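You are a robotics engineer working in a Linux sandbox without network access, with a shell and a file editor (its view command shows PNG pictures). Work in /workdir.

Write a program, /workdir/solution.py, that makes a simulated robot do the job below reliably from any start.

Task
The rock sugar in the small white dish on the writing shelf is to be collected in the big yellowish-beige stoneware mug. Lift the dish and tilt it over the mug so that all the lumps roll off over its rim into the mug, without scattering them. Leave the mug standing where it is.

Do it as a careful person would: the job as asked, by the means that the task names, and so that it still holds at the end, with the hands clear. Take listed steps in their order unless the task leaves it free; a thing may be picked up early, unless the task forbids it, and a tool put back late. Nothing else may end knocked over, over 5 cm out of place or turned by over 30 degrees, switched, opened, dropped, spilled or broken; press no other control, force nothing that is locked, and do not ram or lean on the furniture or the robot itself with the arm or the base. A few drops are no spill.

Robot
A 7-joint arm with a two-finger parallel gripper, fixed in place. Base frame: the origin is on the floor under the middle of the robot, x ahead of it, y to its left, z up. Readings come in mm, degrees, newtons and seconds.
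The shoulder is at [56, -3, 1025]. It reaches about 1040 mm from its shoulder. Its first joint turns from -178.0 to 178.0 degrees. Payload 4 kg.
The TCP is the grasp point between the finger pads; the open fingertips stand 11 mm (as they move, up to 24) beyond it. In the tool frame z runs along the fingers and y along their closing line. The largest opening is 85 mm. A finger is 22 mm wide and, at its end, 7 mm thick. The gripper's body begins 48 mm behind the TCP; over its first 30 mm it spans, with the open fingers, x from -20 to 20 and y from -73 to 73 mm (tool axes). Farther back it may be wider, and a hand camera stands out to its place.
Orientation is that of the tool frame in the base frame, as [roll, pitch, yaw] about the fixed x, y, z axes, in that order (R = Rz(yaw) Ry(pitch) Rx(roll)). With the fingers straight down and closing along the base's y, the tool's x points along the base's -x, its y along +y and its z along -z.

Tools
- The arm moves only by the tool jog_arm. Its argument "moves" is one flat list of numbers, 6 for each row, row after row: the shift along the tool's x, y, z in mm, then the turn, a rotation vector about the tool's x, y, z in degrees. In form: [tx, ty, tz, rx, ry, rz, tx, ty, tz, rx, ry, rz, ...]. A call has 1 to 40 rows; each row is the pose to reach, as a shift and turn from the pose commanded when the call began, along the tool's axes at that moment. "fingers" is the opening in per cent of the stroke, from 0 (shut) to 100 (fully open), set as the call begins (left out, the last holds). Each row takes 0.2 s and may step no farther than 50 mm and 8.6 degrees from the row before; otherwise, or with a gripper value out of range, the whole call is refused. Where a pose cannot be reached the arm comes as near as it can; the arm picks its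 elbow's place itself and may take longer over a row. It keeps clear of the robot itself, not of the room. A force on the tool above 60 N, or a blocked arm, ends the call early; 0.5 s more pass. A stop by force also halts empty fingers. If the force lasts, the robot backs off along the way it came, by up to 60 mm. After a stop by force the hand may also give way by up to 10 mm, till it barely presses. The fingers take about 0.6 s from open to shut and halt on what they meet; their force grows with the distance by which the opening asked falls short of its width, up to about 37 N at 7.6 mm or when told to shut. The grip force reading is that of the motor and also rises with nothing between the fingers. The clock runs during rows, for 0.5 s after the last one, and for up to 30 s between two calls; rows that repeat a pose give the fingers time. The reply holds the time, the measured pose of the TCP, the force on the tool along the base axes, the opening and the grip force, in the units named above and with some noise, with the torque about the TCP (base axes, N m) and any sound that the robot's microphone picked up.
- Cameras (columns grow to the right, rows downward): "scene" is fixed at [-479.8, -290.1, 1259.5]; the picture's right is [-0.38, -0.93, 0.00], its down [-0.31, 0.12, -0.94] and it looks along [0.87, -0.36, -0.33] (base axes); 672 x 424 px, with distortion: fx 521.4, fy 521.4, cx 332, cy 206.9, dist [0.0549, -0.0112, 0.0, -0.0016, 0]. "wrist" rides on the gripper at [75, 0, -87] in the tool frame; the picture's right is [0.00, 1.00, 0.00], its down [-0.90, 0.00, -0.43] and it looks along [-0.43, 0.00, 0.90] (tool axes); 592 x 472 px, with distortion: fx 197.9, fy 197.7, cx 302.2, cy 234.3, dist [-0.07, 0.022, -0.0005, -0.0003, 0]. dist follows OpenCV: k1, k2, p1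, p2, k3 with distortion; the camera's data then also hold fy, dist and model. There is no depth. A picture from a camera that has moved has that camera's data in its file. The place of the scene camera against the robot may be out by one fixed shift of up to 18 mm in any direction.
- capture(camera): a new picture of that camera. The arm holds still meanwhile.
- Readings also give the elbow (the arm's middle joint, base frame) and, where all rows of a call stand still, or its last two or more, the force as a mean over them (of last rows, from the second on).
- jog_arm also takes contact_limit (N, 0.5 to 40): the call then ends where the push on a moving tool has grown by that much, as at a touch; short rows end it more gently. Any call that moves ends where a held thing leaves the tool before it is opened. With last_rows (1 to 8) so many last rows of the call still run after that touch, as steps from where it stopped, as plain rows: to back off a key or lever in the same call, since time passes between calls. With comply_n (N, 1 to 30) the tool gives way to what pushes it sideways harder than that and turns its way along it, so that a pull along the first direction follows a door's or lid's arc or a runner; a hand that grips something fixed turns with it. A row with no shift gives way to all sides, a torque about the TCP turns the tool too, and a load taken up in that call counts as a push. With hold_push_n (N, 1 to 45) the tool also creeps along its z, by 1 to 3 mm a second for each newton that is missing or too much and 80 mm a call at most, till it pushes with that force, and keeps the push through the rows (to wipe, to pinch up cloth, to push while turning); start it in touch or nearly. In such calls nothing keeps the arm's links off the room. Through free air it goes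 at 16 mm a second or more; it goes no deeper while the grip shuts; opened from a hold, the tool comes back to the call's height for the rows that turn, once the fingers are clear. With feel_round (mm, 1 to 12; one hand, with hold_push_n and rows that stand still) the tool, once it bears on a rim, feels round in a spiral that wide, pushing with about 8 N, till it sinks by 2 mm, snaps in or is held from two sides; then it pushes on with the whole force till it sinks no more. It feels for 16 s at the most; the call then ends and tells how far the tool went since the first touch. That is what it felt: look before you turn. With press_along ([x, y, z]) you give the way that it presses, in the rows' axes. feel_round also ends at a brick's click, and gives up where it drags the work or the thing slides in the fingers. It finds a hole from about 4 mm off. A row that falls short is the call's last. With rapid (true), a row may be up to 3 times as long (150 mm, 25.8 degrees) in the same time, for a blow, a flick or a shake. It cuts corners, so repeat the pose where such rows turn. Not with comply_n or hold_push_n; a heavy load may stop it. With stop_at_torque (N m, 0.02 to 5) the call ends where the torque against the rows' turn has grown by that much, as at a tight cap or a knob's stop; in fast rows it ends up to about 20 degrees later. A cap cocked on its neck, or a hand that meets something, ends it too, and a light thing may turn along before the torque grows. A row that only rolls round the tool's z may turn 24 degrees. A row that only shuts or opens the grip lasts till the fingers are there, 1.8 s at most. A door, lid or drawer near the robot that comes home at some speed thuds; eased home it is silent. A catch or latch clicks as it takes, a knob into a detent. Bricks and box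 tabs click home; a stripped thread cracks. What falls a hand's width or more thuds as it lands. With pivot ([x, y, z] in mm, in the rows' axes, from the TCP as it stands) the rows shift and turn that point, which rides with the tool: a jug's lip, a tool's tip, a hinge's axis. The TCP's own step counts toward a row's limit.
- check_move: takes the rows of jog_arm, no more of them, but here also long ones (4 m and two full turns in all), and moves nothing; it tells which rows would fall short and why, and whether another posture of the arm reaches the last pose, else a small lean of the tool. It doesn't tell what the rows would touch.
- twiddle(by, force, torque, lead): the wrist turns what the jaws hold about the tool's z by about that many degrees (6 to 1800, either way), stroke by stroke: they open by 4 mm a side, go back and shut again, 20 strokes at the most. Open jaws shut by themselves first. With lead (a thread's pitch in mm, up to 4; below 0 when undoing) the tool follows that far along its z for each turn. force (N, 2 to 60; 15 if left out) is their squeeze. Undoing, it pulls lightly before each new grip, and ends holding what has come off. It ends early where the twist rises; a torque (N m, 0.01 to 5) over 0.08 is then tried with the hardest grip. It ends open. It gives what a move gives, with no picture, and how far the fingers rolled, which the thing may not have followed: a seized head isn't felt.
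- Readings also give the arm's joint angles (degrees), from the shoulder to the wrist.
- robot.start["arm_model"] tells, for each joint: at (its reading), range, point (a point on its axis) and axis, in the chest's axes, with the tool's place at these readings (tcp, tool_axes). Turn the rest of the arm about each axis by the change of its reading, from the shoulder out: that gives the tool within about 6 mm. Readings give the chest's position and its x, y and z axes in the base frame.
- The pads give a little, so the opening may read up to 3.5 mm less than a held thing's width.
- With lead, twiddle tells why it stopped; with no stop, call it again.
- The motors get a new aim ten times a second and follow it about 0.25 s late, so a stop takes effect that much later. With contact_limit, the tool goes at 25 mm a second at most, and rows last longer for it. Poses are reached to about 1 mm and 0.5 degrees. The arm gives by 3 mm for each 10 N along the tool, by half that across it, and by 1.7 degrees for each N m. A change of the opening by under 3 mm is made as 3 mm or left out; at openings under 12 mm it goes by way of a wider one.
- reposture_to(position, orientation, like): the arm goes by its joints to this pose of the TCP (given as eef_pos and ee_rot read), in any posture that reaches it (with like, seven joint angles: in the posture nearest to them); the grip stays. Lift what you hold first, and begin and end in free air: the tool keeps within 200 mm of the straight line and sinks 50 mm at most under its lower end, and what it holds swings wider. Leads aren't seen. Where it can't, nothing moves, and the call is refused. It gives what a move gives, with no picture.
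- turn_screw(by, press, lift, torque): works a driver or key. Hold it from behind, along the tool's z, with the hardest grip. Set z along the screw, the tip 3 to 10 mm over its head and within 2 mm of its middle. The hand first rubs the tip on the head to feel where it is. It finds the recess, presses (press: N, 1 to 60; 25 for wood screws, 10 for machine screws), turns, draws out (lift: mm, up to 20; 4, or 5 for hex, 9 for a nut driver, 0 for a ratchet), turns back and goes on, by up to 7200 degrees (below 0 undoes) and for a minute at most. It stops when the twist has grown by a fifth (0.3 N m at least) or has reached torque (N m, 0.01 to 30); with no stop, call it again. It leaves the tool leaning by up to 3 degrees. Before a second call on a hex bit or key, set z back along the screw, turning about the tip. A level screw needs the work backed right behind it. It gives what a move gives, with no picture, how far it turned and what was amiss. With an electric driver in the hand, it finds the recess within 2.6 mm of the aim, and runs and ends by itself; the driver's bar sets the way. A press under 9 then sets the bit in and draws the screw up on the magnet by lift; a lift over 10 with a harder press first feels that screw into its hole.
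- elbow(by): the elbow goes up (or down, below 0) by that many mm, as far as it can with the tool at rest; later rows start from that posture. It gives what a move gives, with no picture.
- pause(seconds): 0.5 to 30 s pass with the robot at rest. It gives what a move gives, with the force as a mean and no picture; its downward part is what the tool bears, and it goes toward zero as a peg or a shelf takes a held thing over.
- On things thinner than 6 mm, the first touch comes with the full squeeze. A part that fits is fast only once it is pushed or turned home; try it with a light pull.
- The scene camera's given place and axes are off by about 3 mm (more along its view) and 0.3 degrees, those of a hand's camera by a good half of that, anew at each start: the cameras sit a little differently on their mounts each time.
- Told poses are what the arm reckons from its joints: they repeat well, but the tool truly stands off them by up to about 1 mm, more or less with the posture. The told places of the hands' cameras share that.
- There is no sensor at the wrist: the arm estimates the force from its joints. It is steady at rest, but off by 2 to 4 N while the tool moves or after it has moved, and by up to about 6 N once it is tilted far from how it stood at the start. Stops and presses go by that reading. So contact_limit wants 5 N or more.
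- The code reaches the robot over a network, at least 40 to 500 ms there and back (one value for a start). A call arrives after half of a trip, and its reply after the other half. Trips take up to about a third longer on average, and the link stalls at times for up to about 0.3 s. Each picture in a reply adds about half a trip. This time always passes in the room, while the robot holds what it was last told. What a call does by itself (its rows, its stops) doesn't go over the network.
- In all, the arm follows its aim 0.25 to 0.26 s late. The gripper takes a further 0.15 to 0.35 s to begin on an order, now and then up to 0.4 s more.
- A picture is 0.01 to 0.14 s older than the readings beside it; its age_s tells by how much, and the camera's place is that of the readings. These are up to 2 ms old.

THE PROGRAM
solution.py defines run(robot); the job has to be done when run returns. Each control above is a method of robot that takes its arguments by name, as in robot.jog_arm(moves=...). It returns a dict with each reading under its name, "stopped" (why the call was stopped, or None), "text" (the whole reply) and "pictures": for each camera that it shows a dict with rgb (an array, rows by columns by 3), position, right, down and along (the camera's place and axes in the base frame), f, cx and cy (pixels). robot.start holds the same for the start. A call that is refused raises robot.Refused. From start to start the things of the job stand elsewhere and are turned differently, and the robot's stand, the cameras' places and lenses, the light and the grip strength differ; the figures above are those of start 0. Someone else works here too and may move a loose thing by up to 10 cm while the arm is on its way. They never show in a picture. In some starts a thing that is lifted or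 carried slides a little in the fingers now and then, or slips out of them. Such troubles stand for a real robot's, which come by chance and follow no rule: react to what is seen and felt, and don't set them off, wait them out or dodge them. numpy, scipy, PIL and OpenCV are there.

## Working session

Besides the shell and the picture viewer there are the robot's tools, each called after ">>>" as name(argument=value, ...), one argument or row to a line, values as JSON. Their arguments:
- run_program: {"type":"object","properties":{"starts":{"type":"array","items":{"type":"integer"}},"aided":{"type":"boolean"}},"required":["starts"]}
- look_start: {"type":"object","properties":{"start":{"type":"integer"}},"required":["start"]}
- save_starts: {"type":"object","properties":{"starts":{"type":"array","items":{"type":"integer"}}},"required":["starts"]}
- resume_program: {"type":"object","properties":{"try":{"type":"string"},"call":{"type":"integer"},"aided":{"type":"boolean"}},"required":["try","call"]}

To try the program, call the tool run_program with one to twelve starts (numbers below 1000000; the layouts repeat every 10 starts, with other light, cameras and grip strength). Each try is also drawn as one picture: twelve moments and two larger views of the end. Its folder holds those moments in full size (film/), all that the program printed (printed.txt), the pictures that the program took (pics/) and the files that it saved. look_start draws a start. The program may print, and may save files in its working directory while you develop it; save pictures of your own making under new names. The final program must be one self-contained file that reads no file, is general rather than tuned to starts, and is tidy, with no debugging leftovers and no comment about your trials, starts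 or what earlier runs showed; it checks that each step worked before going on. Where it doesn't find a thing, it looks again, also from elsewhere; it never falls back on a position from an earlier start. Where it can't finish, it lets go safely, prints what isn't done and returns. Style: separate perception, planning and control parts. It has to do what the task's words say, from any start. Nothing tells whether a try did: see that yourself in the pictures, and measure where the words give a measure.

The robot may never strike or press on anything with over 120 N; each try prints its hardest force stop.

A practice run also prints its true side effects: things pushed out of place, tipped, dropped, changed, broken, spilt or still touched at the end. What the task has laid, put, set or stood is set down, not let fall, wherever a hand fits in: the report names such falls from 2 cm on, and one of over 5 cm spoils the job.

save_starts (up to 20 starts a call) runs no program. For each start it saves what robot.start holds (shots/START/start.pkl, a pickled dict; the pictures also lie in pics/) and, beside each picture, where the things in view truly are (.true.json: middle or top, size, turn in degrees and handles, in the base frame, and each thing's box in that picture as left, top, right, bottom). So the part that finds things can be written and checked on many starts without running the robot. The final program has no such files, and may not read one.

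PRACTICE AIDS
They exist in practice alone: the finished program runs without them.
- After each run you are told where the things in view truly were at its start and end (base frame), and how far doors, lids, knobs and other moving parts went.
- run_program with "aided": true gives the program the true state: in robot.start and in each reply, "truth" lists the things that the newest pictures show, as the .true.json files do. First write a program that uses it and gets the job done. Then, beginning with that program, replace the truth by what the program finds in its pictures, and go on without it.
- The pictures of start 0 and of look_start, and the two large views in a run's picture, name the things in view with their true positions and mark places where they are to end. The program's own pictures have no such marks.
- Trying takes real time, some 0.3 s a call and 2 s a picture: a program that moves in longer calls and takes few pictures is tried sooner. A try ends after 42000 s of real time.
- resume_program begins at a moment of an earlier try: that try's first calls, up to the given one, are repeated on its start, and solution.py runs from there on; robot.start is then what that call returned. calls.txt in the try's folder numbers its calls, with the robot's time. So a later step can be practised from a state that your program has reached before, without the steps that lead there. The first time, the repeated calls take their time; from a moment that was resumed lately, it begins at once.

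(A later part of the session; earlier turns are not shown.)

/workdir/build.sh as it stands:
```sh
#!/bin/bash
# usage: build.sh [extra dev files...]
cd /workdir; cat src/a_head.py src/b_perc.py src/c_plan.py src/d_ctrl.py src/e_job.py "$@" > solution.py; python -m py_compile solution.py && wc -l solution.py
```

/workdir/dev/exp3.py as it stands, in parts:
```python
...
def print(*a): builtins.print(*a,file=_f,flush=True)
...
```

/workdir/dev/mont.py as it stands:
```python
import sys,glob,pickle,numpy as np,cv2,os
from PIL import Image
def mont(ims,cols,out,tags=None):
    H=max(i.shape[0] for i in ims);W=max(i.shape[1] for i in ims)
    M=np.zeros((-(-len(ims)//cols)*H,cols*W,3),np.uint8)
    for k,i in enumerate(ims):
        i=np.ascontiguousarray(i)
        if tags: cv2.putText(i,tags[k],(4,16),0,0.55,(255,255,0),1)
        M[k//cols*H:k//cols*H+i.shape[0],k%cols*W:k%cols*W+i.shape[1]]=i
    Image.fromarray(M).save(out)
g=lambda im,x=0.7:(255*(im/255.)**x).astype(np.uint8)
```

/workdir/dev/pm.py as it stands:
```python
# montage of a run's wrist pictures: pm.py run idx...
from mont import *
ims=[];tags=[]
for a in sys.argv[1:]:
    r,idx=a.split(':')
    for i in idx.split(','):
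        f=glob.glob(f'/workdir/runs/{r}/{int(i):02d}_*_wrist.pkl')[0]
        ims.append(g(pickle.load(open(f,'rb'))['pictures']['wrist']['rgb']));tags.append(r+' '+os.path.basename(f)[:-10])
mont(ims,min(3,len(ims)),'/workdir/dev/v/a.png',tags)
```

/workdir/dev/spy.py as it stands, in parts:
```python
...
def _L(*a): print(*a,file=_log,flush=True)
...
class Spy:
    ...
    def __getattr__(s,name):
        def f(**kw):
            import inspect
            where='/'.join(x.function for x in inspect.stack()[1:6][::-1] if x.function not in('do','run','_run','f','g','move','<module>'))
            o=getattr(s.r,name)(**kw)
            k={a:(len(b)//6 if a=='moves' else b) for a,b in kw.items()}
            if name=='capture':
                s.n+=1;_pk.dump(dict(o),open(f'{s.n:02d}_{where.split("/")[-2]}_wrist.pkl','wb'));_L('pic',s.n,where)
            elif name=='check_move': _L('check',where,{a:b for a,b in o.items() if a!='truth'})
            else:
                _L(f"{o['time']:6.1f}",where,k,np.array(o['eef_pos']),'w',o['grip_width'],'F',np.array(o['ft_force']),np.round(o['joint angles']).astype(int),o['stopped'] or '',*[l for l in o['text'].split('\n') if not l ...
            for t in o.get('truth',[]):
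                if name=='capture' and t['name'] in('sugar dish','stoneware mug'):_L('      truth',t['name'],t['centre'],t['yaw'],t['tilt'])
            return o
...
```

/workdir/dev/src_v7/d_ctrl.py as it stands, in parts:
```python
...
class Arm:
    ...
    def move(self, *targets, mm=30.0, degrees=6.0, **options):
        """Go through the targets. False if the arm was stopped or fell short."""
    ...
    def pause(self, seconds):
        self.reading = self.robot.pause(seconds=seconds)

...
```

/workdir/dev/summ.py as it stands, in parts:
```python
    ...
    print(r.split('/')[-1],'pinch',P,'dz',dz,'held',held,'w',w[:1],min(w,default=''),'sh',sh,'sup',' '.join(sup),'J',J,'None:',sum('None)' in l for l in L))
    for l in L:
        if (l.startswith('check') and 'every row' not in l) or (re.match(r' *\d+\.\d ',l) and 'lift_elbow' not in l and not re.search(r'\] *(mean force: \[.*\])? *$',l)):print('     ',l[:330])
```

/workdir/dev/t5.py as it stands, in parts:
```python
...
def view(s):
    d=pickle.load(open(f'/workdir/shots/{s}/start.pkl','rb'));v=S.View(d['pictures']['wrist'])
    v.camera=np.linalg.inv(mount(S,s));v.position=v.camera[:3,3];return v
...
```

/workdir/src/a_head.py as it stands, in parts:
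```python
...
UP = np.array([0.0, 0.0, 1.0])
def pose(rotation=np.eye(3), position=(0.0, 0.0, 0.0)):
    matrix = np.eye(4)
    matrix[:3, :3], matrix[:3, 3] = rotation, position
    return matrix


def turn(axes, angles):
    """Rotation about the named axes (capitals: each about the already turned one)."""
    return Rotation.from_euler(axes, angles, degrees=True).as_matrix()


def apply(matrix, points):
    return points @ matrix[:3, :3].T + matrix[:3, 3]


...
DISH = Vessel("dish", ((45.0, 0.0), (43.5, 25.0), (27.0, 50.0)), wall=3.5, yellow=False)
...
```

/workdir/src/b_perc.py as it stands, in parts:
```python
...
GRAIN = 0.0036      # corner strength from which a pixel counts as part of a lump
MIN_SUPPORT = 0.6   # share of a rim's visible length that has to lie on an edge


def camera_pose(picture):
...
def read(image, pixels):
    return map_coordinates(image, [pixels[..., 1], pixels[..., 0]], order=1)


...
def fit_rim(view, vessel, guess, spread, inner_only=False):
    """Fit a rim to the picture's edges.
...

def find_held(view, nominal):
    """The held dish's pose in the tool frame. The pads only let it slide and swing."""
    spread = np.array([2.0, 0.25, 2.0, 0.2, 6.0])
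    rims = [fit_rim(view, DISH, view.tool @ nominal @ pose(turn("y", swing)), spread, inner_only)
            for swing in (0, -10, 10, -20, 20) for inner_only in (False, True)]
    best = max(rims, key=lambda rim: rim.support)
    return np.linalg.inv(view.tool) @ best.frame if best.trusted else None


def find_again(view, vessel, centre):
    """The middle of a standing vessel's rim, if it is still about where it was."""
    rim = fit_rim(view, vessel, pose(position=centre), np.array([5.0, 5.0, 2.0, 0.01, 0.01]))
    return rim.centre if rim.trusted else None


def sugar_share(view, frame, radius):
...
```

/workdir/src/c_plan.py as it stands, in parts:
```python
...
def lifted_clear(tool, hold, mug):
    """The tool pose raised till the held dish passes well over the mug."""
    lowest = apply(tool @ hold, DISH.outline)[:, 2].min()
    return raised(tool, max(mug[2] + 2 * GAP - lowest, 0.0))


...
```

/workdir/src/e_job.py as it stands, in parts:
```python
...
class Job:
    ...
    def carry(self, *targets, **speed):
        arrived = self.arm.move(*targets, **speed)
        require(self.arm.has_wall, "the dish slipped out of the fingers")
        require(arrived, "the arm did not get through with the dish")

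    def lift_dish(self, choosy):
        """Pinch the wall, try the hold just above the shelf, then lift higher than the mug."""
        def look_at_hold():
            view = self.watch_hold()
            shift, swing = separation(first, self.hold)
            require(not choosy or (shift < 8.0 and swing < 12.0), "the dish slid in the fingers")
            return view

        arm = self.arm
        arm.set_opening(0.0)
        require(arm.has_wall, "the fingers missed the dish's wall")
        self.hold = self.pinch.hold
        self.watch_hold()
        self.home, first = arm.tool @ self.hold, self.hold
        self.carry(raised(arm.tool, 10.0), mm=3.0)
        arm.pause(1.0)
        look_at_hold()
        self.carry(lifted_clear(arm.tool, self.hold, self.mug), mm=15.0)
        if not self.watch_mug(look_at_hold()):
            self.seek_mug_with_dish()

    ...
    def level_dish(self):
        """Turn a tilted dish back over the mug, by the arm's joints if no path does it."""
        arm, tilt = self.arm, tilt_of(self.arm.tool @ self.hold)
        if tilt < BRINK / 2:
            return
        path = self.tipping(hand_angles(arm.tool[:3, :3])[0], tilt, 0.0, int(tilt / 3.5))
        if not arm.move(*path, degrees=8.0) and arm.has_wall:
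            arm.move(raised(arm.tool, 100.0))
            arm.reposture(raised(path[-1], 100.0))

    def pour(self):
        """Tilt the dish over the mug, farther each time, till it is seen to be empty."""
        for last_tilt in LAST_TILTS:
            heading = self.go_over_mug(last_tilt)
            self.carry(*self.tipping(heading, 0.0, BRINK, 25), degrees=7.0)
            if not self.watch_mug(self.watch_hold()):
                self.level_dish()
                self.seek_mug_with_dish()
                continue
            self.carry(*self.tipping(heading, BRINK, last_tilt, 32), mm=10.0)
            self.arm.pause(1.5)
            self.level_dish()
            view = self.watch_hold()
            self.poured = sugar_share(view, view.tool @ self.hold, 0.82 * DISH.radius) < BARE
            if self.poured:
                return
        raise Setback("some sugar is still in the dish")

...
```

View /workdir/dev/v/a.png

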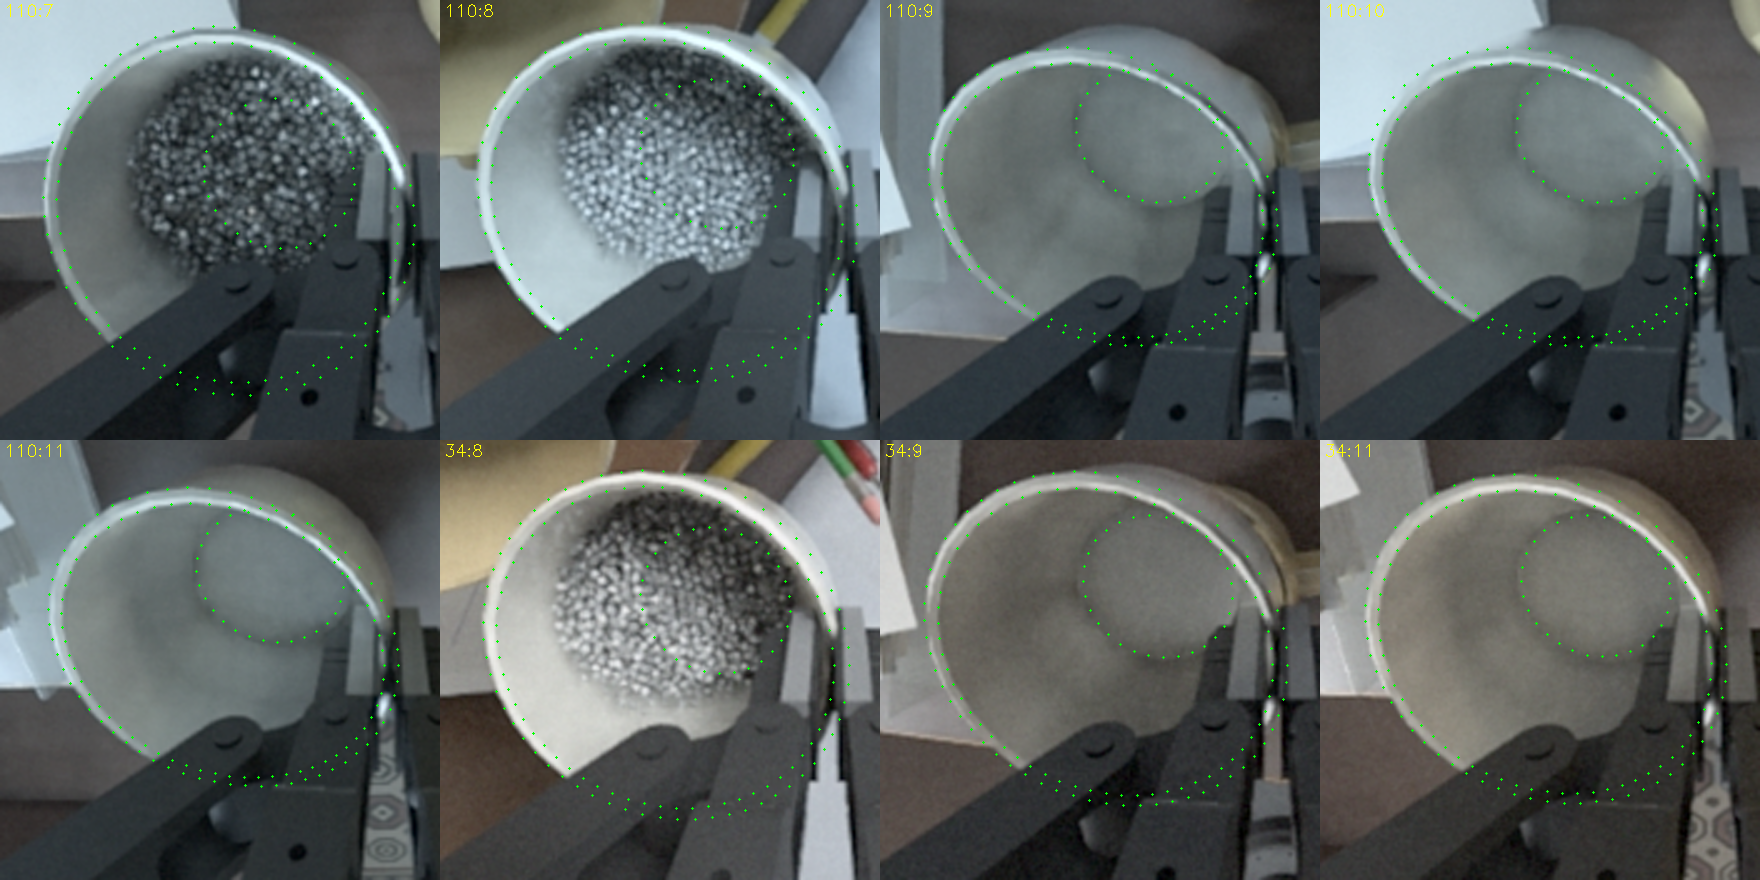

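```bash
cd /workdir; python - <<'E'
p='src/b_perc.py';s=open(p).read()
a=s.index('def find_held');b=s.index('def find_again')
s=s[:a]+'''def find_held(view, nominal):
    """The held dish's pose in the tool frame. The pads only let it slide and swing."""
    spread = np.array([2.0, 0.25, 2.0, 0.2, 6.0])
    rims = []
    for slide, swing, inner_only in itertools.product((0, -7, -14), (0, -12, 12, -24),
                                                      (False, True)):
        guess = view.tool @ nominal @ pose(turn("y", swing), slide * UP)
        rims.append(fit_rim(view, DISH, guess, spread, inner_only))
        if rims[-1].support > SURE_SUPPORT:
            break
    best = max(rims, key=lambda rim: rim.support)
    return np.linalg.inv(view.tool) @ best.frame if best.trusted else None


'''+s[b:]
s=s.replace('''MIN_SUPPORT = 0.6   # share of a rim's visible length that has to lie on an edge
''','''MIN_SUPPORT = 0.6   # share of a rim's visible length that has to lie on an edge
SURE_SUPPORT = 0.85  # and from which no better fit is sought
''')
open(p,'w').write(s)
p='src/e_job.py';s=open(p).read()
s=s.replace('''        arm.pause(1.0)
        look_at_hold()
        self.carry(lifted_clear(arm.tool, self.hold, self.mug), mm=15.0)''','''        look_at_hold()
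        self.carry(lifted_clear(arm.tool, self.hold, self.mug), mm=20.0)''')
s=s.replace('''tilt, 0.0, int(tilt / 3.5))
        if not arm.move(*path, degrees=8.0)''','''tilt, 0.0, int(tilt / 7))
        if not arm.move(*path, degrees=8.4)''')
s=s.replace('self.arm.pause(1.5)','self.arm.pause(1.0)')
open(p,'w').write(s)
p='dev/spy.py';s=open(p).read()
s=s.replace('''                if name=='capture' and t['name'] in''','''                if name=='capture' and t['name']=='sugar dish' and 'watch_hold' in where:
                    Tt=pose(turn('xyz',s.last['ee_rot']),s.last['eef_pos']);_L('      intool',apply(np.linalg.inv(Tt),np.array(t['centre'])),t['tilt'])
                if name=='capture' and t['name'] in''').replace('''            else:
                _L(f"{o['time']''','''            else:
                s.last=o
                _L(f"{o['time']''')
open(p,'w').write(s)
p='dev/summ.py';s=open(p).read()
s=s.replace('''    for l in L:
        if (l''','''    it=[l.split('intool')[1].strip() for l in L if 'intool' in l]
    if it:print('      true',it[0],'|',it[3],'|',it[-1],'ws',' '.join(w))
    for l in L:
        if 'put_back' in l and 'force on the tool changed' in l and "'moves': 15" not in l:continue
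        if (l''')
open(p,'w').write(s)
E
echo 'PINCH_DEPTH=27.0' > dev/var.py; ./build.sh dev/var.py dev/spy.py
```

```text
937 solution.py
```

>>> run_program(
  starts=[110,34,23,31],
  aided=true,
)

```text
start 110: the program ran to its end; ended at 85 s after 39 calls; force stops 0; side effects: none; picture: runs/011_start110/film.png
truly, at the start (base frame, mm): sugar dish middle [200.0, -620.0, 745.0], turned -90.0 degrees; stoneware mug middle [74.0, -704.0, 787.0], turned -165.0 degrees; crumpled wrapper middle [-418.0, -591.0, 1151.0], turned 180.0 degrees
truly, at the end (base frame, mm): sugar dish middle [210.0, -609.0, 745.0], turned -93.0 degrees; stoneware mug middle [74.0, -704.0, 787.0], turned -165.0 degrees; pencil middle [148.0, -834.0, 809.0], turned -29.0 degrees; pen middle [200.0, -836.0, 795.0], turned -152.0 degrees; marker pen middle [177.0, -833.0, 791.0], turned 17.0 degrees; booklet middle [369.0, -757.0, 786.0], turned -173.0 degrees; pen middle [151.0, -865.0, 795.0], turned 29.0 degrees; pencil middle [203.0, -865.0, 809.0], turned 150.0 degrees; booklet middle [370.0, -759.0, 782.0], turned -173.0 degrees; envelope middle [-79.0, -755.0, 742.0], turned 7.0 degrees; pen pot middle [175.0, -850.0, 769.0], turned -90.0 degrees; envelope middle [-80.0, -753.0, 741.0], turned 1.0 degrees; letter middle [380.0, -770.0, 789.0], its own corners [[434.0, -596.0, 789.0], [234.0, -661.0, 789.0], [326.0, -944.0, 786.0], [525.0, -879.0, 785.0]], 100% lying open; booklet middle [-77.0, -754.0, 737.0], turned 1.0 degrees; booklet middle [-71.0, -750.0, 729.0], turned -3.0 degrees; pen middle [174.0, -878.0, 795.0], turned 91.0 degrees
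Done: the sugar is in the mug and the dish is back in its place.

start 34: the program ran to its end; ended at 100 s after 39 calls; force stops 0; side effects: none; picture: runs/011_start34/film.png
truly, at the start (base frame, mm): sugar dish middle [250.0, -670.0, 745.0], turned -90.0 degrees; stoneware mug middle [124.0, -754.0, 787.0], turned -165.0 degrees
truly, at the end (base frame, mm): sugar dish middle [250.0, -670.0, 745.0], turned -90.0 degrees; stoneware mug middle [124.0, -754.0, 787.0], turned -165.0 degrees; pencil middle [198.0, -884.0, 809.0], turned -29.0 degrees; pen middle [250.0, -886.0, 795.0], turned -152.0 degrees; marker pen middle [227.0, -883.0, 791.0], turned 17.0 degrees; pen middle [201.0, -915.0, 795.0], turned 29.0 degrees; pencil middle [253.0, -915.0, 809.0], turned 150.0 degrees; booklet middle [419.0, -807.0, 786.0], turned -173.0 degrees; envelope middle [-29.0, -805.0, 742.0], turned 7.0 degrees; envelope middle [-30.0, -803.0, 741.0], turned 1.0 degrees; booklet middle [-27.0, -804.0, 737.0], turned 1.0 degrees; booklet middle [-21.0, -800.0, 729.0], turned -3.0 degrees; booklet middle [420.0, -809.0, 782.0], turned -173.0 degrees; pen pot middle [225.0, -900.0, 769.0], turned -90.0 degrees; envelope middle [-29.0, -804.0, 732.0], turned 7.0 degrees; pen middle [224.0, -928.0, 795.0], turned 91.0 degrees
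Done: the sugar is in the mug and the dish is back in its place.

start 23: the program ran to its end; ended at 88 s after 40 calls; force stops 0; side effects: none; picture: runs/011_start23/film.png
truly, at the start (base frame, mm): sugar dish middle [200.0, -620.0, 745.0], turned -90.0 degrees; stoneware mug middle [74.0, -704.0, 787.0], turned -165.0 degrees
truly, at the end (base frame, mm): sugar dish middle [201.0, -619.0, 745.0], turned -90.0 degrees; stoneware mug middle [74.0, -704.0, 787.0], turned -165.0 degrees; pencil middle [148.0, -834.0, 809.0], turned -29.0 degrees; pen middle [200.0, -836.0, 795.0], turned -152.0 degrees; marker pen middle [177.0, -833.0, 791.0], turned 17.0 degrees; pen middle [151.0, -865.0, 795.0], turned 29.0 degrees; pencil middle [203.0, -865.0, 809.0], turned 150.0 degrees; booklet middle [369.0, -757.0, 786.0], turned -173.0 degrees; booklet middle [370.0, -759.0, 782.0], turned -173.0 degrees; envelope middle [-79.0, -755.0, 742.0], turned 7.0 degrees; envelope middle [-80.0, -753.0, 741.0], turned 1.0 degrees; pen pot middle [175.0, -850.0, 769.0], turned -90.0 degrees; booklet middle [-77.0, -754.0, 737.0], turned 1.0 degrees; booklet middle [-71.0, -750.0, 729.0], turned -3.0 degrees; pen middle [174.0, -878.0, 795.0], turned 91.0 degrees; letter middle [380.0, -770.0, 789.0], its own corners [[434.0, -596.0, 789.0], [234.0, -661.0, 789.0], [326.0, -944.0, 786.0], [525.0, -879.0, 785.0]], 100% lying open
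Done: the sugar is in the mug and the dish is back in its place.

start 31: the program ran to its end; ended at 96 s after 39 calls; force stops 0; side effects: none; picture: runs/011_start31/film.png
truly, at the start (base frame, mm): sugar dish middle [250.0, -670.0, 745.0], turned -90.0 degrees; stoneware mug middle [124.0, -754.0, 787.0], turned -165.0 degrees; crumpled wrapper middle [-368.0, -641.0, 1151.0], turned 180.0 degrees
truly, at the end (base frame, mm): sugar dish middle [250.0, -672.0, 745.0], turned -90.0 degrees; stoneware mug middle [124.0, -754.0, 787.0], turned -165.0 degrees; pencil middle [198.0, -884.0, 809.0], turned -29.0 degrees; pen middle [250.0, -886.0, 795.0], turned -152.0 degrees; marker pen middle [227.0, -883.0, 791.0], turned 17.0 degrees; pen middle [201.0, -915.0, 795.0], turned 29.0 degrees; pencil middle [253.0, -915.0, 809.0], turned 150.0 degrees; envelope middle [-29.0, -805.0, 742.0], turned 7.0 degrees; envelope middle [-30.0, -803.0, 741.0], turned 1.0 degrees; booklet middle [419.0, -807.0, 786.0], turned -173.0 degrees; booklet middle [-27.0, -804.0, 737.0], turned 1.0 degrees; booklet middle [-21.0, -800.0, 729.0], turned -3.0 degrees; booklet middle [420.0, -809.0, 782.0], turned -173.0 degrees; pen pot middle [225.0, -900.0, 769.0], turned -90.0 degrees; envelope middle [-29.0, -804.0, 732.0], turned 7.0 degrees; pen middle [224.0, -928.0, 795.0], turned 91.0 degrees
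Done: the sugar is in the mug and the dish is back in its place.
```

```bash
cd /workdir/dev; python summ.py "$(ls ../runs | tail -1 | cut -c1-3)_*"
```

```text
011_start110 pinch ['-15,20.0,1'] dz ['770.7', '767.9'] held 0/2 -2/2 -2/2 0/-0 -4/-19 -1/-12 -2/-17 w ['6.4'] 3.8 sh ['0.0003', '0.3884'] sup 0.85/1.00T 1.00/0.82T 1.00/0.75T 0.87/1.00T 0.91/0.62T 0.71/0.97T J [' -61   76   30  112  -23 -101  110'] None: 0
      true [ -2.5 -39.6  19.8] 1 | [ -4.5 -40.9  20.8] 56 | [  0.8 -39.6  20.4] 4 ws 6.4 6.4 6.4 6.1 6.1 6.1 5.8 5.8 3.8 3.8 3.8 3.8 3.8
011_start23 pinch ['-0,20.0,1'] dz ['769.9', '767.4'] held 3/-2 2/-2 4/-5 1/-3 1/-5 4/-5 1/-4 w ['6.4'] 6.0 sh ['0.0016', '0.6252'] sup 0.85/1.00T 0.99/0.83T 1.00/0.74T 0.77/1.00T 0.65/0.52T 0.81/1.00T J [' -61   76   30  112  -24 -102  109'] None: 0
      true [ -1.9 -41.   19.9] 2 | [ -2.6 -37.9  21.5] 62 | [ -2.7 -41.5  21.3] 3 ws 6.4 6.4 6.0 6.0 6.0 6.0 6.0 6.0 6.0 6.0 6.0 6.0 6.0 6.0
011_start31 pinch ['-15,20.0,1'] dz ['768.8', '767.4'] held 3/-2 -0/-0 -0/-0 2/-1 2/-6 2/-8 2/-6 w ['6.0'] 4.8 sh ['0.0009', '0.5123'] sup 0.77/1.00T 0.98/0.83T 0.92/0.74T 0.78/1.00T 0.80/0.58T 0.82/1.00T J ['-53  79  40 102 -27 -88 104'] None: 0
      true [ -3.6 -39.9  19.6] 1 | [ -3.9 -39.1  20.6] 60 | [ -2.4 -39.8  20.4] 2 ws 6.0 5.6 5.6 5.6 5.6 5.6 5.6 5.6 5.3 5.3 5.3 5.3 4.8
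011_start34 pinch ['-15,20.0,1'] dz ['775.9', '773.4'] held 1/-1 -2/1 -2/-8 -5/-14 -15/-19 -20/-18 -21/-18 w ['5.5'] 3.6 sh ['0.0018', '0.4122'] sup 0.82/1.00T 1.00/0.83T 0.98/0.75T 0.75/1.00T 0.29/0.58T 0.72/1.00F J [' -63   78   25   99  -23 -103  113'] None: 1
      true [ -4.8 -39.8  25.4] 2 | [ -1.4 -40.   32.7] 55 | [ -0.9 -39.2  47.5] 3 ws 5.5 5.5 4.8 4.8 4.8 4.0 4.0 4.0 3.6 3.6 3.6 3.6 3.6
```

```bash
cd /workdir/dev; sed -n '/lift_dish\/set_op/,/rise_to/p' ../runs/011_start34/log.txt | grep -v "truth\|^pic" | cut -c1-135; sed -n '/lift_dish\/set_op/,/rise_to/p' ../runs/011_start110/log.txt | grep -v "truth\|^pic\|support\|find_again" | cut -c1-135; python pm.py 011_start34:7,8,9,10,11 011_start110:11
```

```text
  31.5 lift_dish/set_opening {'moves': 3, 'fingers': 0.0} [ 210.7 -667.4  770.8] w 5.5 F [0.3 0.3 1.1] [-69  55  13  77 -13  30  -4]  m
      intool [ -4.8 -39.8  25.4] 2
    find_held (array([-1.7,  0.7,  1.3]), array([-0.4, -0.7, -0. ]))
  34.8 lift_dish/carry {'moves': 4} [ 210.4 -666.5  778.7] w 5.5 F [ 0.4  0.3 -4.4] [-68  54  14  77 -13  31  -5] 
      intool [ -5.  -39.4  25.7] 3
    find_held (array([-1.5,  2.4, -1.8]), array([-0.1,  1. ,  0. ]))
  38.8 lift_dish/carry {'moves': 8} [ 210.3 -666.6  934.6] w 4.8 F [-0.6 -1.1 -2.9] [-67  43  17  68 -10  50  -6] 
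      intool [ -3.6 -40.4  30.4] 7
    find_held (array([-1.5,  0.1, -2.1]), array([-0.6, -8. , -0. ]))
       support 0.75 vis 1.00 colour True
    find_again ('mug', array([ 143.1, -750.7,  860.1]))
  42.9 pour/go_over_mug/carry {'moves': 8} [  99.9 -759.5  936.4] w 4.8 F [ 1.9 -0.1 -2.7] [-84  54  12  44 -14  63  10] 
  44.1 pour/go_over_mug/lift_elbow {'by': 150} [  99.4 -759.7  936.2] w 4.8 F [ 1.4 -1.  -3.1] [-84  55  12  43 -13  63  10]  out of re
check pour/go_over_mug/can_follow {'stopped': None, 'text': 'every row is in reach', 'every row is in reach': '', 'pictures': {}}
  50.6 pour/carry {'moves': 25} [ 167.  -805.   948.9] w 4.0 F [-0.4 -1.4 -3. ] [-84  47  -5  74  24  11 107] 
      intool [ -1.4 -40.   32.7] 55
    find_held (array([-1.6,  1.2, -4.8]), array([ -0.1, -13.6,  -0. ]))
       support 0.29 vis 0.58 colour True
    find_again ('mug', None)
    find_standing ('mug', array([ 142.2, -745.5,  855.5]))
  59.9 pour/carry {'moves': 33} [ 166.6 -714.2  954.3] w 4.0 F [-0.1 -4.2 -6.3] [ -63   78   25   99  -23 -103  113] 
  61.8 pour/pause {'seconds': 1.0} [ 166.9 -714.3  954.5] w 4.0 F [-0.1 -4.2 -6.3] [ -63   78   25   99  -23 -103  113]  mean force: [-
  69.5 pour/level_dish {'moves': 32} [  98.4 -759.1  928.4] w 3.6 F [-0.3 -1.6 -2.1] [-85  54   8  45 -10  60   8] 
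      intool [  0.1 -40.4  40.9] 20
    find_held (array([  0.5,   3.6, -14.9]), array([ -1. , -18.6,  -0.2]))
    sugar_share 0.0018
  73.7 withdraw/put_back/carry {'moves': 10} [ 209.6 -660.9  948.5] w 3.6 F [-1.1 -0.3 -0.9] [-74  56  12  34 -11  88 -19] 
      intool [ -0.9 -40.   47.5] 3
    find_held (array([  2.5,   3.6, -20.2]), array([ -2. , -17.8,  -0.3]))
       support 0.72 vis 1.00 colour False
    find_again ('mug', array([ 142.5, -752.2,  859.2]))
  77.0 withdraw/put_back/carry {'moves': 3} [ 208.1 -668.3  952.9] w 3.6 F [ 0.   0.  -1.8] [-76  56  10  33 -10  88  -8] 
  83.9 withdraw/put_back {'moves': 15, 'contact_limit': 7.0} [ 208.  -668.4  804.9] w 3.6 F [-0.1 -0.2 -1.6] [-75  62  10  49 -11  66  
      intool [ -0.9 -39.2  47.5] 3
    find_held (array([  2.5,   3.9, -21.1]), array([ -1.6, -17.8,  -0.3]))
  88.5 withdraw/put_back {'moves': 11, 'contact_limit': 7.0} [ 207.  -668.5  791.3] w 3.6 F [-0.5  0.2  1.5] [-75  63  10  50 -11  65  
  90.4 withdraw/set_opening {'moves': 3, 'fingers': 31.764705882352942} [ 207.7 -668.   789.8] w 26.8 F [-0.3 -0.6  0.8] [-75  63  10  
  92.5 withdraw/rise_to {'moves': 6} [ 207.6 -667.9  907.2] w 26.8 F [ 0.1  0.5 -0.5] [-75  57  10  40 -11  80  -8] 
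  26.8 lift_dish/set_opening {'moves': 3, 'fingers': 0.0} [ 160.4 -611.9  764.9] w 6.4 F [ 2.7 -0.2  2.7] [-73  49  10  92 -10  20  -6]
      intool [ -2.5 -39.6  19.8] 1
    find_held (array([-1.8, -1. ,  0.5]), array([ 0.1,  1.8, -0. ]))
  28.7 lift_dish/carry {'moves': 4} [ 159.5 -611.6  773. ] w 6.4 F [ 2.9  0.6 -2.1] [-72  48  11  92 -10  21  -6] 
      intool [ -3.3 -39.7  20.1] 2
    find_held (array([-2.1, -0.1, -1.8]), array([ 0.3,  2.4, -0. ]))
  31.4 lift_dish/carry {'moves': 8} [ 159.4 -611.   929.7] w 6.4 F [ 1.1 -1.3 -2.7] [-69  35  15  84  -7  42  -7] 
      intool [ -2.6 -39.7  20.1] 2
    find_held (array([-2.3,  0. , -2.1]), array([ 0.2,  1.8, -0. ]))
  34.3 pour/go_over_mug/carry {'moves': 8} [  46.5 -695.1  930. ] w 6.1 F [ 2.  -0.5  0.6] [-87  44  10  66 -11  51  11] 
  35.4 pour/go_over_mug/lift_elbow {'by': 150} [  46.7 -694.9  930. ] w 6.1 F [ 2.2 -0.6  0.8] [-87  44  10  66 -11  51  11]  out of re
check pour/go_over_mug/can_follow {'stopped': None, 'text': 'every row is in reach', 'every row is in reach': '', 'pictures': {}}
  41.3 pour/carry {'moves': 25} [ 101.9 -757.4  943.4] w 6.1 F [ 0.8 -1.7  0. ] [-92  42 -10  81  27  14  98] 
      intool [ -4.5 -40.9  20.8] 56
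    find_held (array([-1.7, -1.6,  0.3]), array([ 0.1, -0.3,  0. ]))
  49.6 pour/carry {'moves': 32} [ 120.7 -679.8  932.6] w 5.8 F [ 2.7 -2.7  1.4] [ -61   76   30  112  -23 -101  110] 
  51.3 pour/pause {'seconds': 1.0} [ 120.8 -679.9  932.9] w 5.8 F [ 2.8 -2.9  1.6] [ -61   76   30  112  -23 -101  110]  mean force: [2
  57.6 pour/level_dish {'moves': 25} [  49.2 -697.2  915.1] w 3.8 F [ 0.2  0.4 -0.2] [-88  45   8  67 -10  49  11] 
      intool [  0.5 -39.5  21.4] 18
    find_held (array([-4.9,  0. , -4. ]), array([ -0. , -19.4,  -0. ]))
    sugar_share 0.0003
  61.2 withdraw/put_back/carry {'moves': 10} [ 176.1 -603.9  931.8] w 3.8 F [-0.6 -0.3 -1.9] [-75  48  12  55 -10  79  -9] 
      intool [ -0.  -39.7  21.2] 5
    find_held (array([-2.9, -0.7, -1.4]), array([  0.2, -12.5,   0. ]))
  64.0 withdraw/put_back/carry {'moves': 4} [ 163.4 -616.5  928.6] w 3.8 F [ 0.2 -1.   0.5] [-76  44   9  63  -8  68   2] 
  70.6 withdraw/put_back {'moves': 15, 'contact_limit': 7.0} [ 164.1 -614.9  778.7] w 3.8 F [ 0.  -0.9  0. ] [-77  54   8  73 -10  48  
      intool [  0.8 -39.6  20.4] 4
    find_held (array([-5.5, -0.2, -2. ]), array([  0. , -16.6,   0. ]))
  75.2 withdraw/put_back {'moves': 16, 'contact_limit': 7.0} [ 171.4 -606.4  766.6] w 3.8 F [-0.8 -1.7  2.9] [-75  56  11  69 -12  53  
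  76.9 withdraw/set_opening {'moves': 3, 'fingers': 31.764705882352942} [ 171.6 -606.4  764.7] w 26.9 F [-1.3 -1.8 -0.5] [-74  57  11  
  79.0 withdraw/rise_to {'moves': 7} [ 171.2 -606.1  902.2] w 26.9 F [ 1.2 -3.3  0.9] [-74  47  13  61 -10  71  -7] 
```

View /workdir/dev/v/a.png

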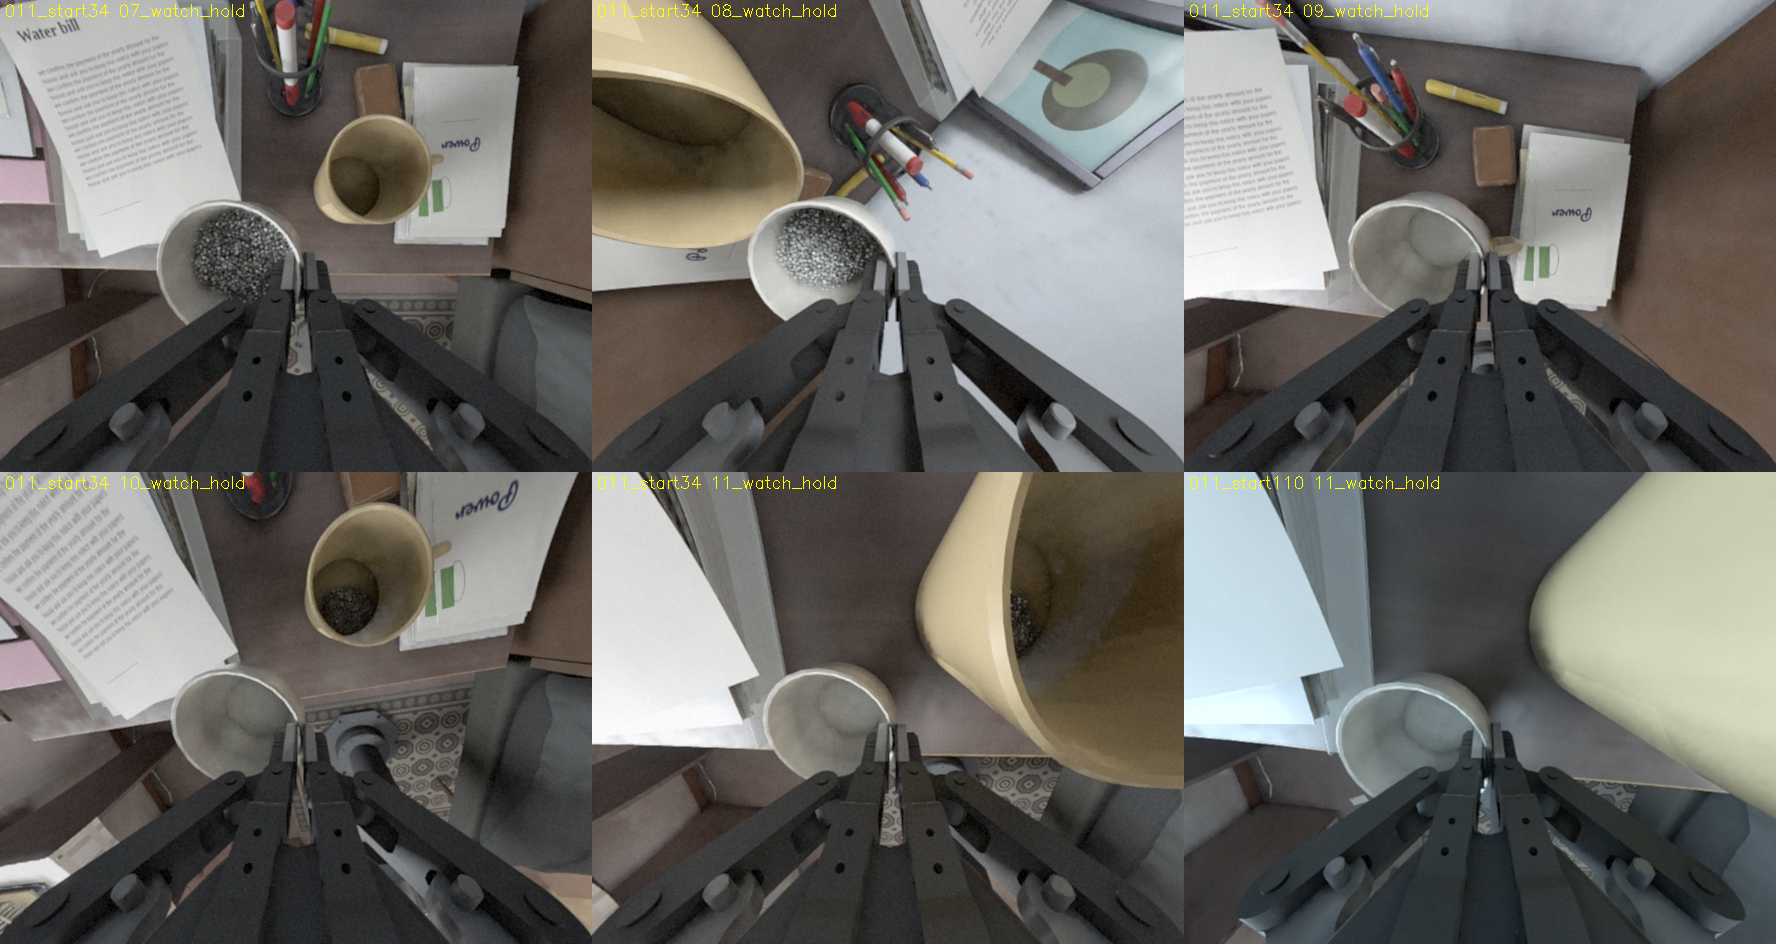

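```bash
cd /workdir; cat > dev/var.py <<'E'

PINCH_DEPTH=29.0
_wd=Job.watch_dish
def watch_dish(self,view):
    _wd(self,view);self.dish[2]=770.
Job.watch_dish=watch_dish
Job.inspect=lambda self:None
E
./build.sh dev/var.py dev/spy.py
```

```text
943 solution.py
```

>>> run_program(
  starts=[34,29,35,32,119],
  aided=true,
)

```text
start 34: the program ran to its end; ended at 129 s after 54 calls; force stops 0; side effects: none; picture: runs/012_start34/film.png
truly, at the start (base frame, mm): sugar dish middle [250.0, -670.0, 745.0], turned -90.0 degrees; stoneware mug middle [124.0, -754.0, 787.0], turned -165.0 degrees
truly, at the end (base frame, mm): sugar dish middle [259.0, -665.0, 745.0], turned -94.0 degrees; stoneware mug middle [124.0, -754.0, 787.0], turned -165.0 degrees; pencil middle [198.0, -884.0, 809.0], turned -29.0 degrees; pen middle [250.0, -886.0, 795.0], turned -152.0 degrees; marker pen middle [227.0, -883.0, 791.0], turned 17.0 degrees; pencil middle [253.0, -915.0, 809.0], turned 150.0 degrees; pen middle [201.0, -915.0, 795.0], turned 29.0 degrees; booklet middle [421.0, -808.0, 786.0], turned -173.0 degrees; pen pot middle [225.0, -900.0, 769.0], turned -90.0 degrees; booklet middle [422.0, -810.0, 782.0], turned -174.0 degrees; pen middle [224.0, -928.0, 795.0], turned 91.0 degrees; letter middle [431.0, -821.0, 789.0], its own corners [[486.0, -648.0, 789.0], [286.0, -712.0, 789.0], [377.0, -994.0, 786.0], [576.0, -930.0, 785.0]], 100% lying open; booklet middle [434.0, -810.0, 763.0], turned -179.0 degrees; booklet middle [439.0, -814.0, 774.0], turned -180.0 degrees; magazine middle [436.0, -811.0, 754.0], turned 178.0 degrees; booklet middle [433.0, -812.0, 745.0], turned -179.0 degrees
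Attempt 1: the dish slid in the fingers.
Done: the sugar is in the mug and the dish is back in its place.

start 29: the program ran to its end; ended at 107 s after 54 calls; force stops 0; side effects: none; picture: runs/012_start29/film.png
truly, at the start (base frame, mm): sugar dish middle [200.0, -620.0, 745.0], turned -90.0 degrees; stoneware mug middle [74.0, -704.0, 787.0], turned -165.0 degrees
truly, at the end (base frame, mm): sugar dish middle [200.0, -621.0, 745.0], turned -93.0 degrees; stoneware mug middle [74.0, -704.0, 787.0], turned -165.0 degrees; pencil middle [148.0, -834.0, 809.0], turned -29.0 degrees; pen middle [200.0, -836.0, 795.0], turned -152.0 degrees; marker pen middle [177.0, -833.0, 791.0], turned 17.0 degrees; pencil middle [203.0, -865.0, 809.0], turned 150.0 degrees; pen middle [151.0, -865.0, 795.0], turned 29.0 degrees; pen pot middle [175.0, -850.0, 769.0], turned -90.0 degrees; booklet middle [369.0, -757.0, 786.0], turned -173.0 degrees; booklet middle [370.0, -759.0, 782.0], turned -173.0 degrees; pen middle [174.0, -878.0, 795.0], turned 91.0 degrees; letter middle [380.0, -770.0, 789.0], its own corners [[434.0, -596.0, 789.0], [234.0, -661.0, 789.0], [326.0, -944.0, 786.0], [525.0, -879.0, 785.0]], 100% lying open; booklet middle [384.0, -760.0, 763.0], turned -179.0 degrees; booklet middle [388.0, -764.0, 774.0], turned -180.0 degrees; wallet middle [50.0, -840.0, 729.0], turned -80.0 degrees; magazine middle [385.0, -761.0, 754.0], turned 178.0 degrees
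Attempt 1: the dish slid in the fingers.
Done: the sugar is in the mug and the dish is back in its place.

start 35: the program ran to its end; ended at 76 s after 34 calls; force stops 0; side effects: none; picture: runs/012_start35/film.png
truly, at the start (base frame, mm): sugar dish middle [200.0, -670.0, 745.0], turned -90.0 degrees; stoneware mug middle [74.0, -754.0, 787.0], turned -165.0 degrees; crumpled wrapper middle [-418.0, -641.0, 1151.0], turned 180.0 degrees
truly, at the end (base frame, mm): sugar dish middle [197.0, -669.0, 745.0], turned -89.0 degrees; stoneware mug middle [74.0, -754.0, 787.0], turned -165.0 degrees; pencil middle [148.0, -884.0, 809.0], turned -29.0 degrees; pen middle [200.0, -886.0, 795.0], turned -152.0 degrees; marker pen middle [177.0, -883.0, 791.0], turned 17.0 degrees; pen middle [151.0, -915.0, 795.0], turned 29.0 degrees; pencil middle [203.0, -915.0, 809.0], turned 150.0 degrees; pen pot middle [175.0, -900.0, 769.0], turned -90.0 degrees; pen middle [174.0, -928.0, 795.0], turned 91.0 degrees; booklet middle [369.0, -807.0, 786.0], turned -173.0 degrees; booklet middle [370.0, -809.0, 782.0], turned -173.0 degrees; letter middle [380.0, -820.0, 789.0], its own corners [[434.0, -646.0, 789.0], [234.0, -711.0, 789.0], [326.0, -994.0, 786.0], [525.0, -929.0, 785.0]], 100% lying open; wallet middle [50.0, -890.0, 729.0], turned -80.0 degrees; booklet middle [384.0, -810.0, 763.0], turned -179.0 degrees; booklet middle [388.0, -814.0, 774.0], turned -180.0 degrees; magazine middle [385.0, -811.0, 754.0], turned 178.0 degrees
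Done: the sugar is in the mug and the dish is back in its place.

start 32: the program ran to its end; ended at 83 s after 35 calls; force stops 0; side effects: none; picture: runs/012_start32/film.png
truly, at the start (base frame, mm): sugar dish middle [200.0, -670.0, 745.0], turned -90.0 degrees; stoneware mug middle [74.0, -754.0, 787.0], turned -165.0 degrees
truly, at the end (base frame, mm): sugar dish middle [200.0, -667.0, 745.0], turned -78.0 degrees; stoneware mug middle [74.0, -754.0, 787.0], turned -165.0 degrees; pencil middle [148.0, -884.0, 809.0], turned -29.0 degrees; pen middle [200.0, -886.0, 795.0], turned -152.0 degrees; marker pen middle [178.0, -883.0, 791.0], turned 17.0 degrees; pencil middle [203.0, -915.0, 809.0], turned 150.0 degrees; pen middle [151.0, -915.0, 795.0], turned 29.0 degrees; pen pot middle [176.0, -900.0, 769.0], turned -90.0 degrees; booklet middle [370.0, -807.0, 786.0], turned -173.0 degrees; pen middle [174.0, -928.0, 795.0], turned 91.0 degrees; booklet middle [371.0, -809.0, 782.0], turned -173.0 degrees; letter middle [380.0, -820.0, 789.0], its own corners [[434.0, -647.0, 789.0], [235.0, -711.0, 789.0], [326.0, -994.0, 786.0], [526.0, -929.0, 785.0]], 100% lying open; booklet middle [384.0, -809.0, 763.0], turned -179.0 degrees; booklet middle [389.0, -814.0, 774.0], turned -180.0 degrees; wallet middle [50.0, -890.0, 729.0], turned -80.0 degrees; magazine middle [386.0, -811.0, 754.0], turned 178.0 degrees
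Done: the sugar is in the mug and the dish is back in its place.

start 119: the program ran to its end; ended at 83 s after 35 calls; force stops 0; side effects: none; picture: runs/012_start119/film.png
truly, at the start (base frame, mm): sugar dish middle [200.0, -620.0, 745.0], turned -90.0 degrees; stoneware mug middle [74.0, -704.0, 787.0], turned -165.0 degrees
truly, at the end (base frame, mm): sugar dish middle [198.0, -617.0, 745.0], turned -84.0 degrees; stoneware mug middle [74.0, -704.0, 787.0], turned -165.0 degrees; pencil middle [148.0, -834.0, 809.0], turned -29.0 degrees; marker pen middle [178.0, -833.0, 791.0], turned 17.0 degrees; pen middle [200.0, -836.0, 795.0], turned -152.0 degrees; pencil middle [203.0, -865.0, 809.0], turned 150.0 degrees; pen middle [151.0, -865.0, 795.0], turned 29.0 degrees; pen pot middle [176.0, -850.0, 769.0], turned -90.0 degrees; booklet middle [370.0, -757.0, 786.0], turned -173.0 degrees; booklet middle [370.0, -759.0, 782.0], turned -173.0 degrees; pen middle [174.0, -878.0, 795.0], turned 91.0 degrees; letter middle [380.0, -770.0, 789.0], its own corners [[434.0, -596.0, 789.0], [234.0, -661.0, 789.0], [326.0, -944.0, 786.0], [525.0, -879.0, 785.0]], 100% lying open; booklet middle [384.0, -759.0, 763.0], turned -179.0 degrees; booklet middle [389.0, -764.0, 774.0], turned -180.0 degrees; wallet middle [50.0, -840.0, 729.0], turned -80.0 degrees; magazine middle [386.0, -761.0, 754.0], turned 178.0 degrees
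Done: the sugar is in the mug and the dish is back in its place.
```

```bash
cd /workdir/dev; python summ.py "$(ls ../runs | tail -1 | cut -c1-3)_*"
```

```text
012_start119 pinch ['-15,20.0,1'] dz ['772.1', '769.5'] held -0/2 -1/1 -2/2 -1/1 -1/5 -2/1 -1/0 w ['6.4'] 6.0 sh ['0.0013'] sup 0.92/1.00T 0.99/0.83T 0.97/0.74T 0.79/1.00T 0.81/0.61T 0.82/1.00T J [' -62   74   28  113  -22 -100  112'] None: 0
      true [ -2.7 -41.   19.1] 1 | [ -5.3 -39.   19.9] 58 | [ -4.  -40.5  19.9] 2 ws 6.4 6.0 6.0 6.0 6.0 6.0 6.0 6.0 6.0 6.0 6.0 6.0 6.0 6.0
012_start29 pinch ['-15,20.0,1', '-15,20.0,1'] dz ['771.', '769.1', '770.7', '769.1'] held 3/0 -7/1 -6/-1 2/-0 0/-0 -0/-4 1/-7 1/-8 -1/-6 -0/-7 w ['6.4'] 5.3 sh ['0.0'] sup 0.86/1.00T 1.00/0.83T 0.94/0.74T 0.88/1.00T 1.00/0.83T 0.91/0.74T 0.80/1.00T 0.78/0.56T 0.77/1.00T J [' -62   77   30  110  -26 -105  108'] None: 1
      true [ -3.  -40.2  19.7] 1 | [ -3.3 -40.3  19.1] 1 | [ -1.9 -39.8  21.3] 2 ws 6.4 5.5 5.5 5.5 5.5 6.4 6.0 5.5 5.5 5.5 5.3 5.3 5.3 5.3 5.3 5.3 5.3 5.3
012_start32 pinch ['-15,20.0,1'] dz ['770.6', '768.9'] held -2/1 -3/-0 -5/-4 -6/-6 -1/-8 -10/-18 -5/-11 w ['6.5'] 5.3 sh ['0.0'] sup 0.86/1.00T 1.00/0.82T 0.97/0.74T 0.82/1.00T 0.93/0.62T 0.75/1.00T J ['-57  82  40 100 -32 -92 104'] None: 0
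      true [ -3.7 -41.7  19.9] 1 | [ -3.  -39.6  23. ] 57 | [ -2.1 -41.   24.4] 9 ws 6.5 6.0 5.6 5.6 5.6 5.6 5.6 5.6 5.6 5.3 5.3 5.3 5.3 5.3
012_start34 pinch ['-15,20.0,1', '-15,20.0,1'] dz ['775.9', '773.5', '776.5', '773.5'] held 3/-1 -6/3 -7/-4 5/-2 3/-0 4/-9 -1/-13 -3/-18 -2/-18 -2/-18 w ['5.5'] 4.4 sh ['0.0016'] sup 0.81/1.00T 1.00/0.82T 0.98/0.75T 0.80/1.00T 1.00/0.82T 0.96/0.74T 0.82/1.00T 0.85/0.52T 0.65/1.00T J [' -63   77   25   99  -23 -102  114'] None: 0
      true [ -4.3 -40.1  20.9] 2 | [ -3.6 -40.1  20.7] 2 | [ -0.1 -39.9  26. ] 3 ws 5.5 5.5 5.1 5.1 5.1 6.5 6.5 5.5 5.5 5.5 5.1 4.8 4.8 4.4 4.4 4.4 4.4 4.4
012_start35 pinch ['-0,20.0,1'] dz ['772.5', '770.7'] held 0/-0 -1/-0 0/-1 0/2 -1/-5 -1/-5 -1/-5 w ['6.4'] 6.0 sh ['0.0'] sup 0.84/1.00T 1.00/0.82T 0.96/0.74T 0.75/1.00T 0.90/0.57T 0.76/1.00T J ['-59  76  36 104 -23 -89 109'] None: 0
      true [ -3.2 -39.9  20.5] 2 | [ -4.2 -40.3  21.2] 60 | [ -2.4 -39.8  21.7] 2 ws 6.4 6.4 6.4 6.4 6.4 6.4 6.4 6.4 6.0 6.0 6.0 6.0 6.0
```

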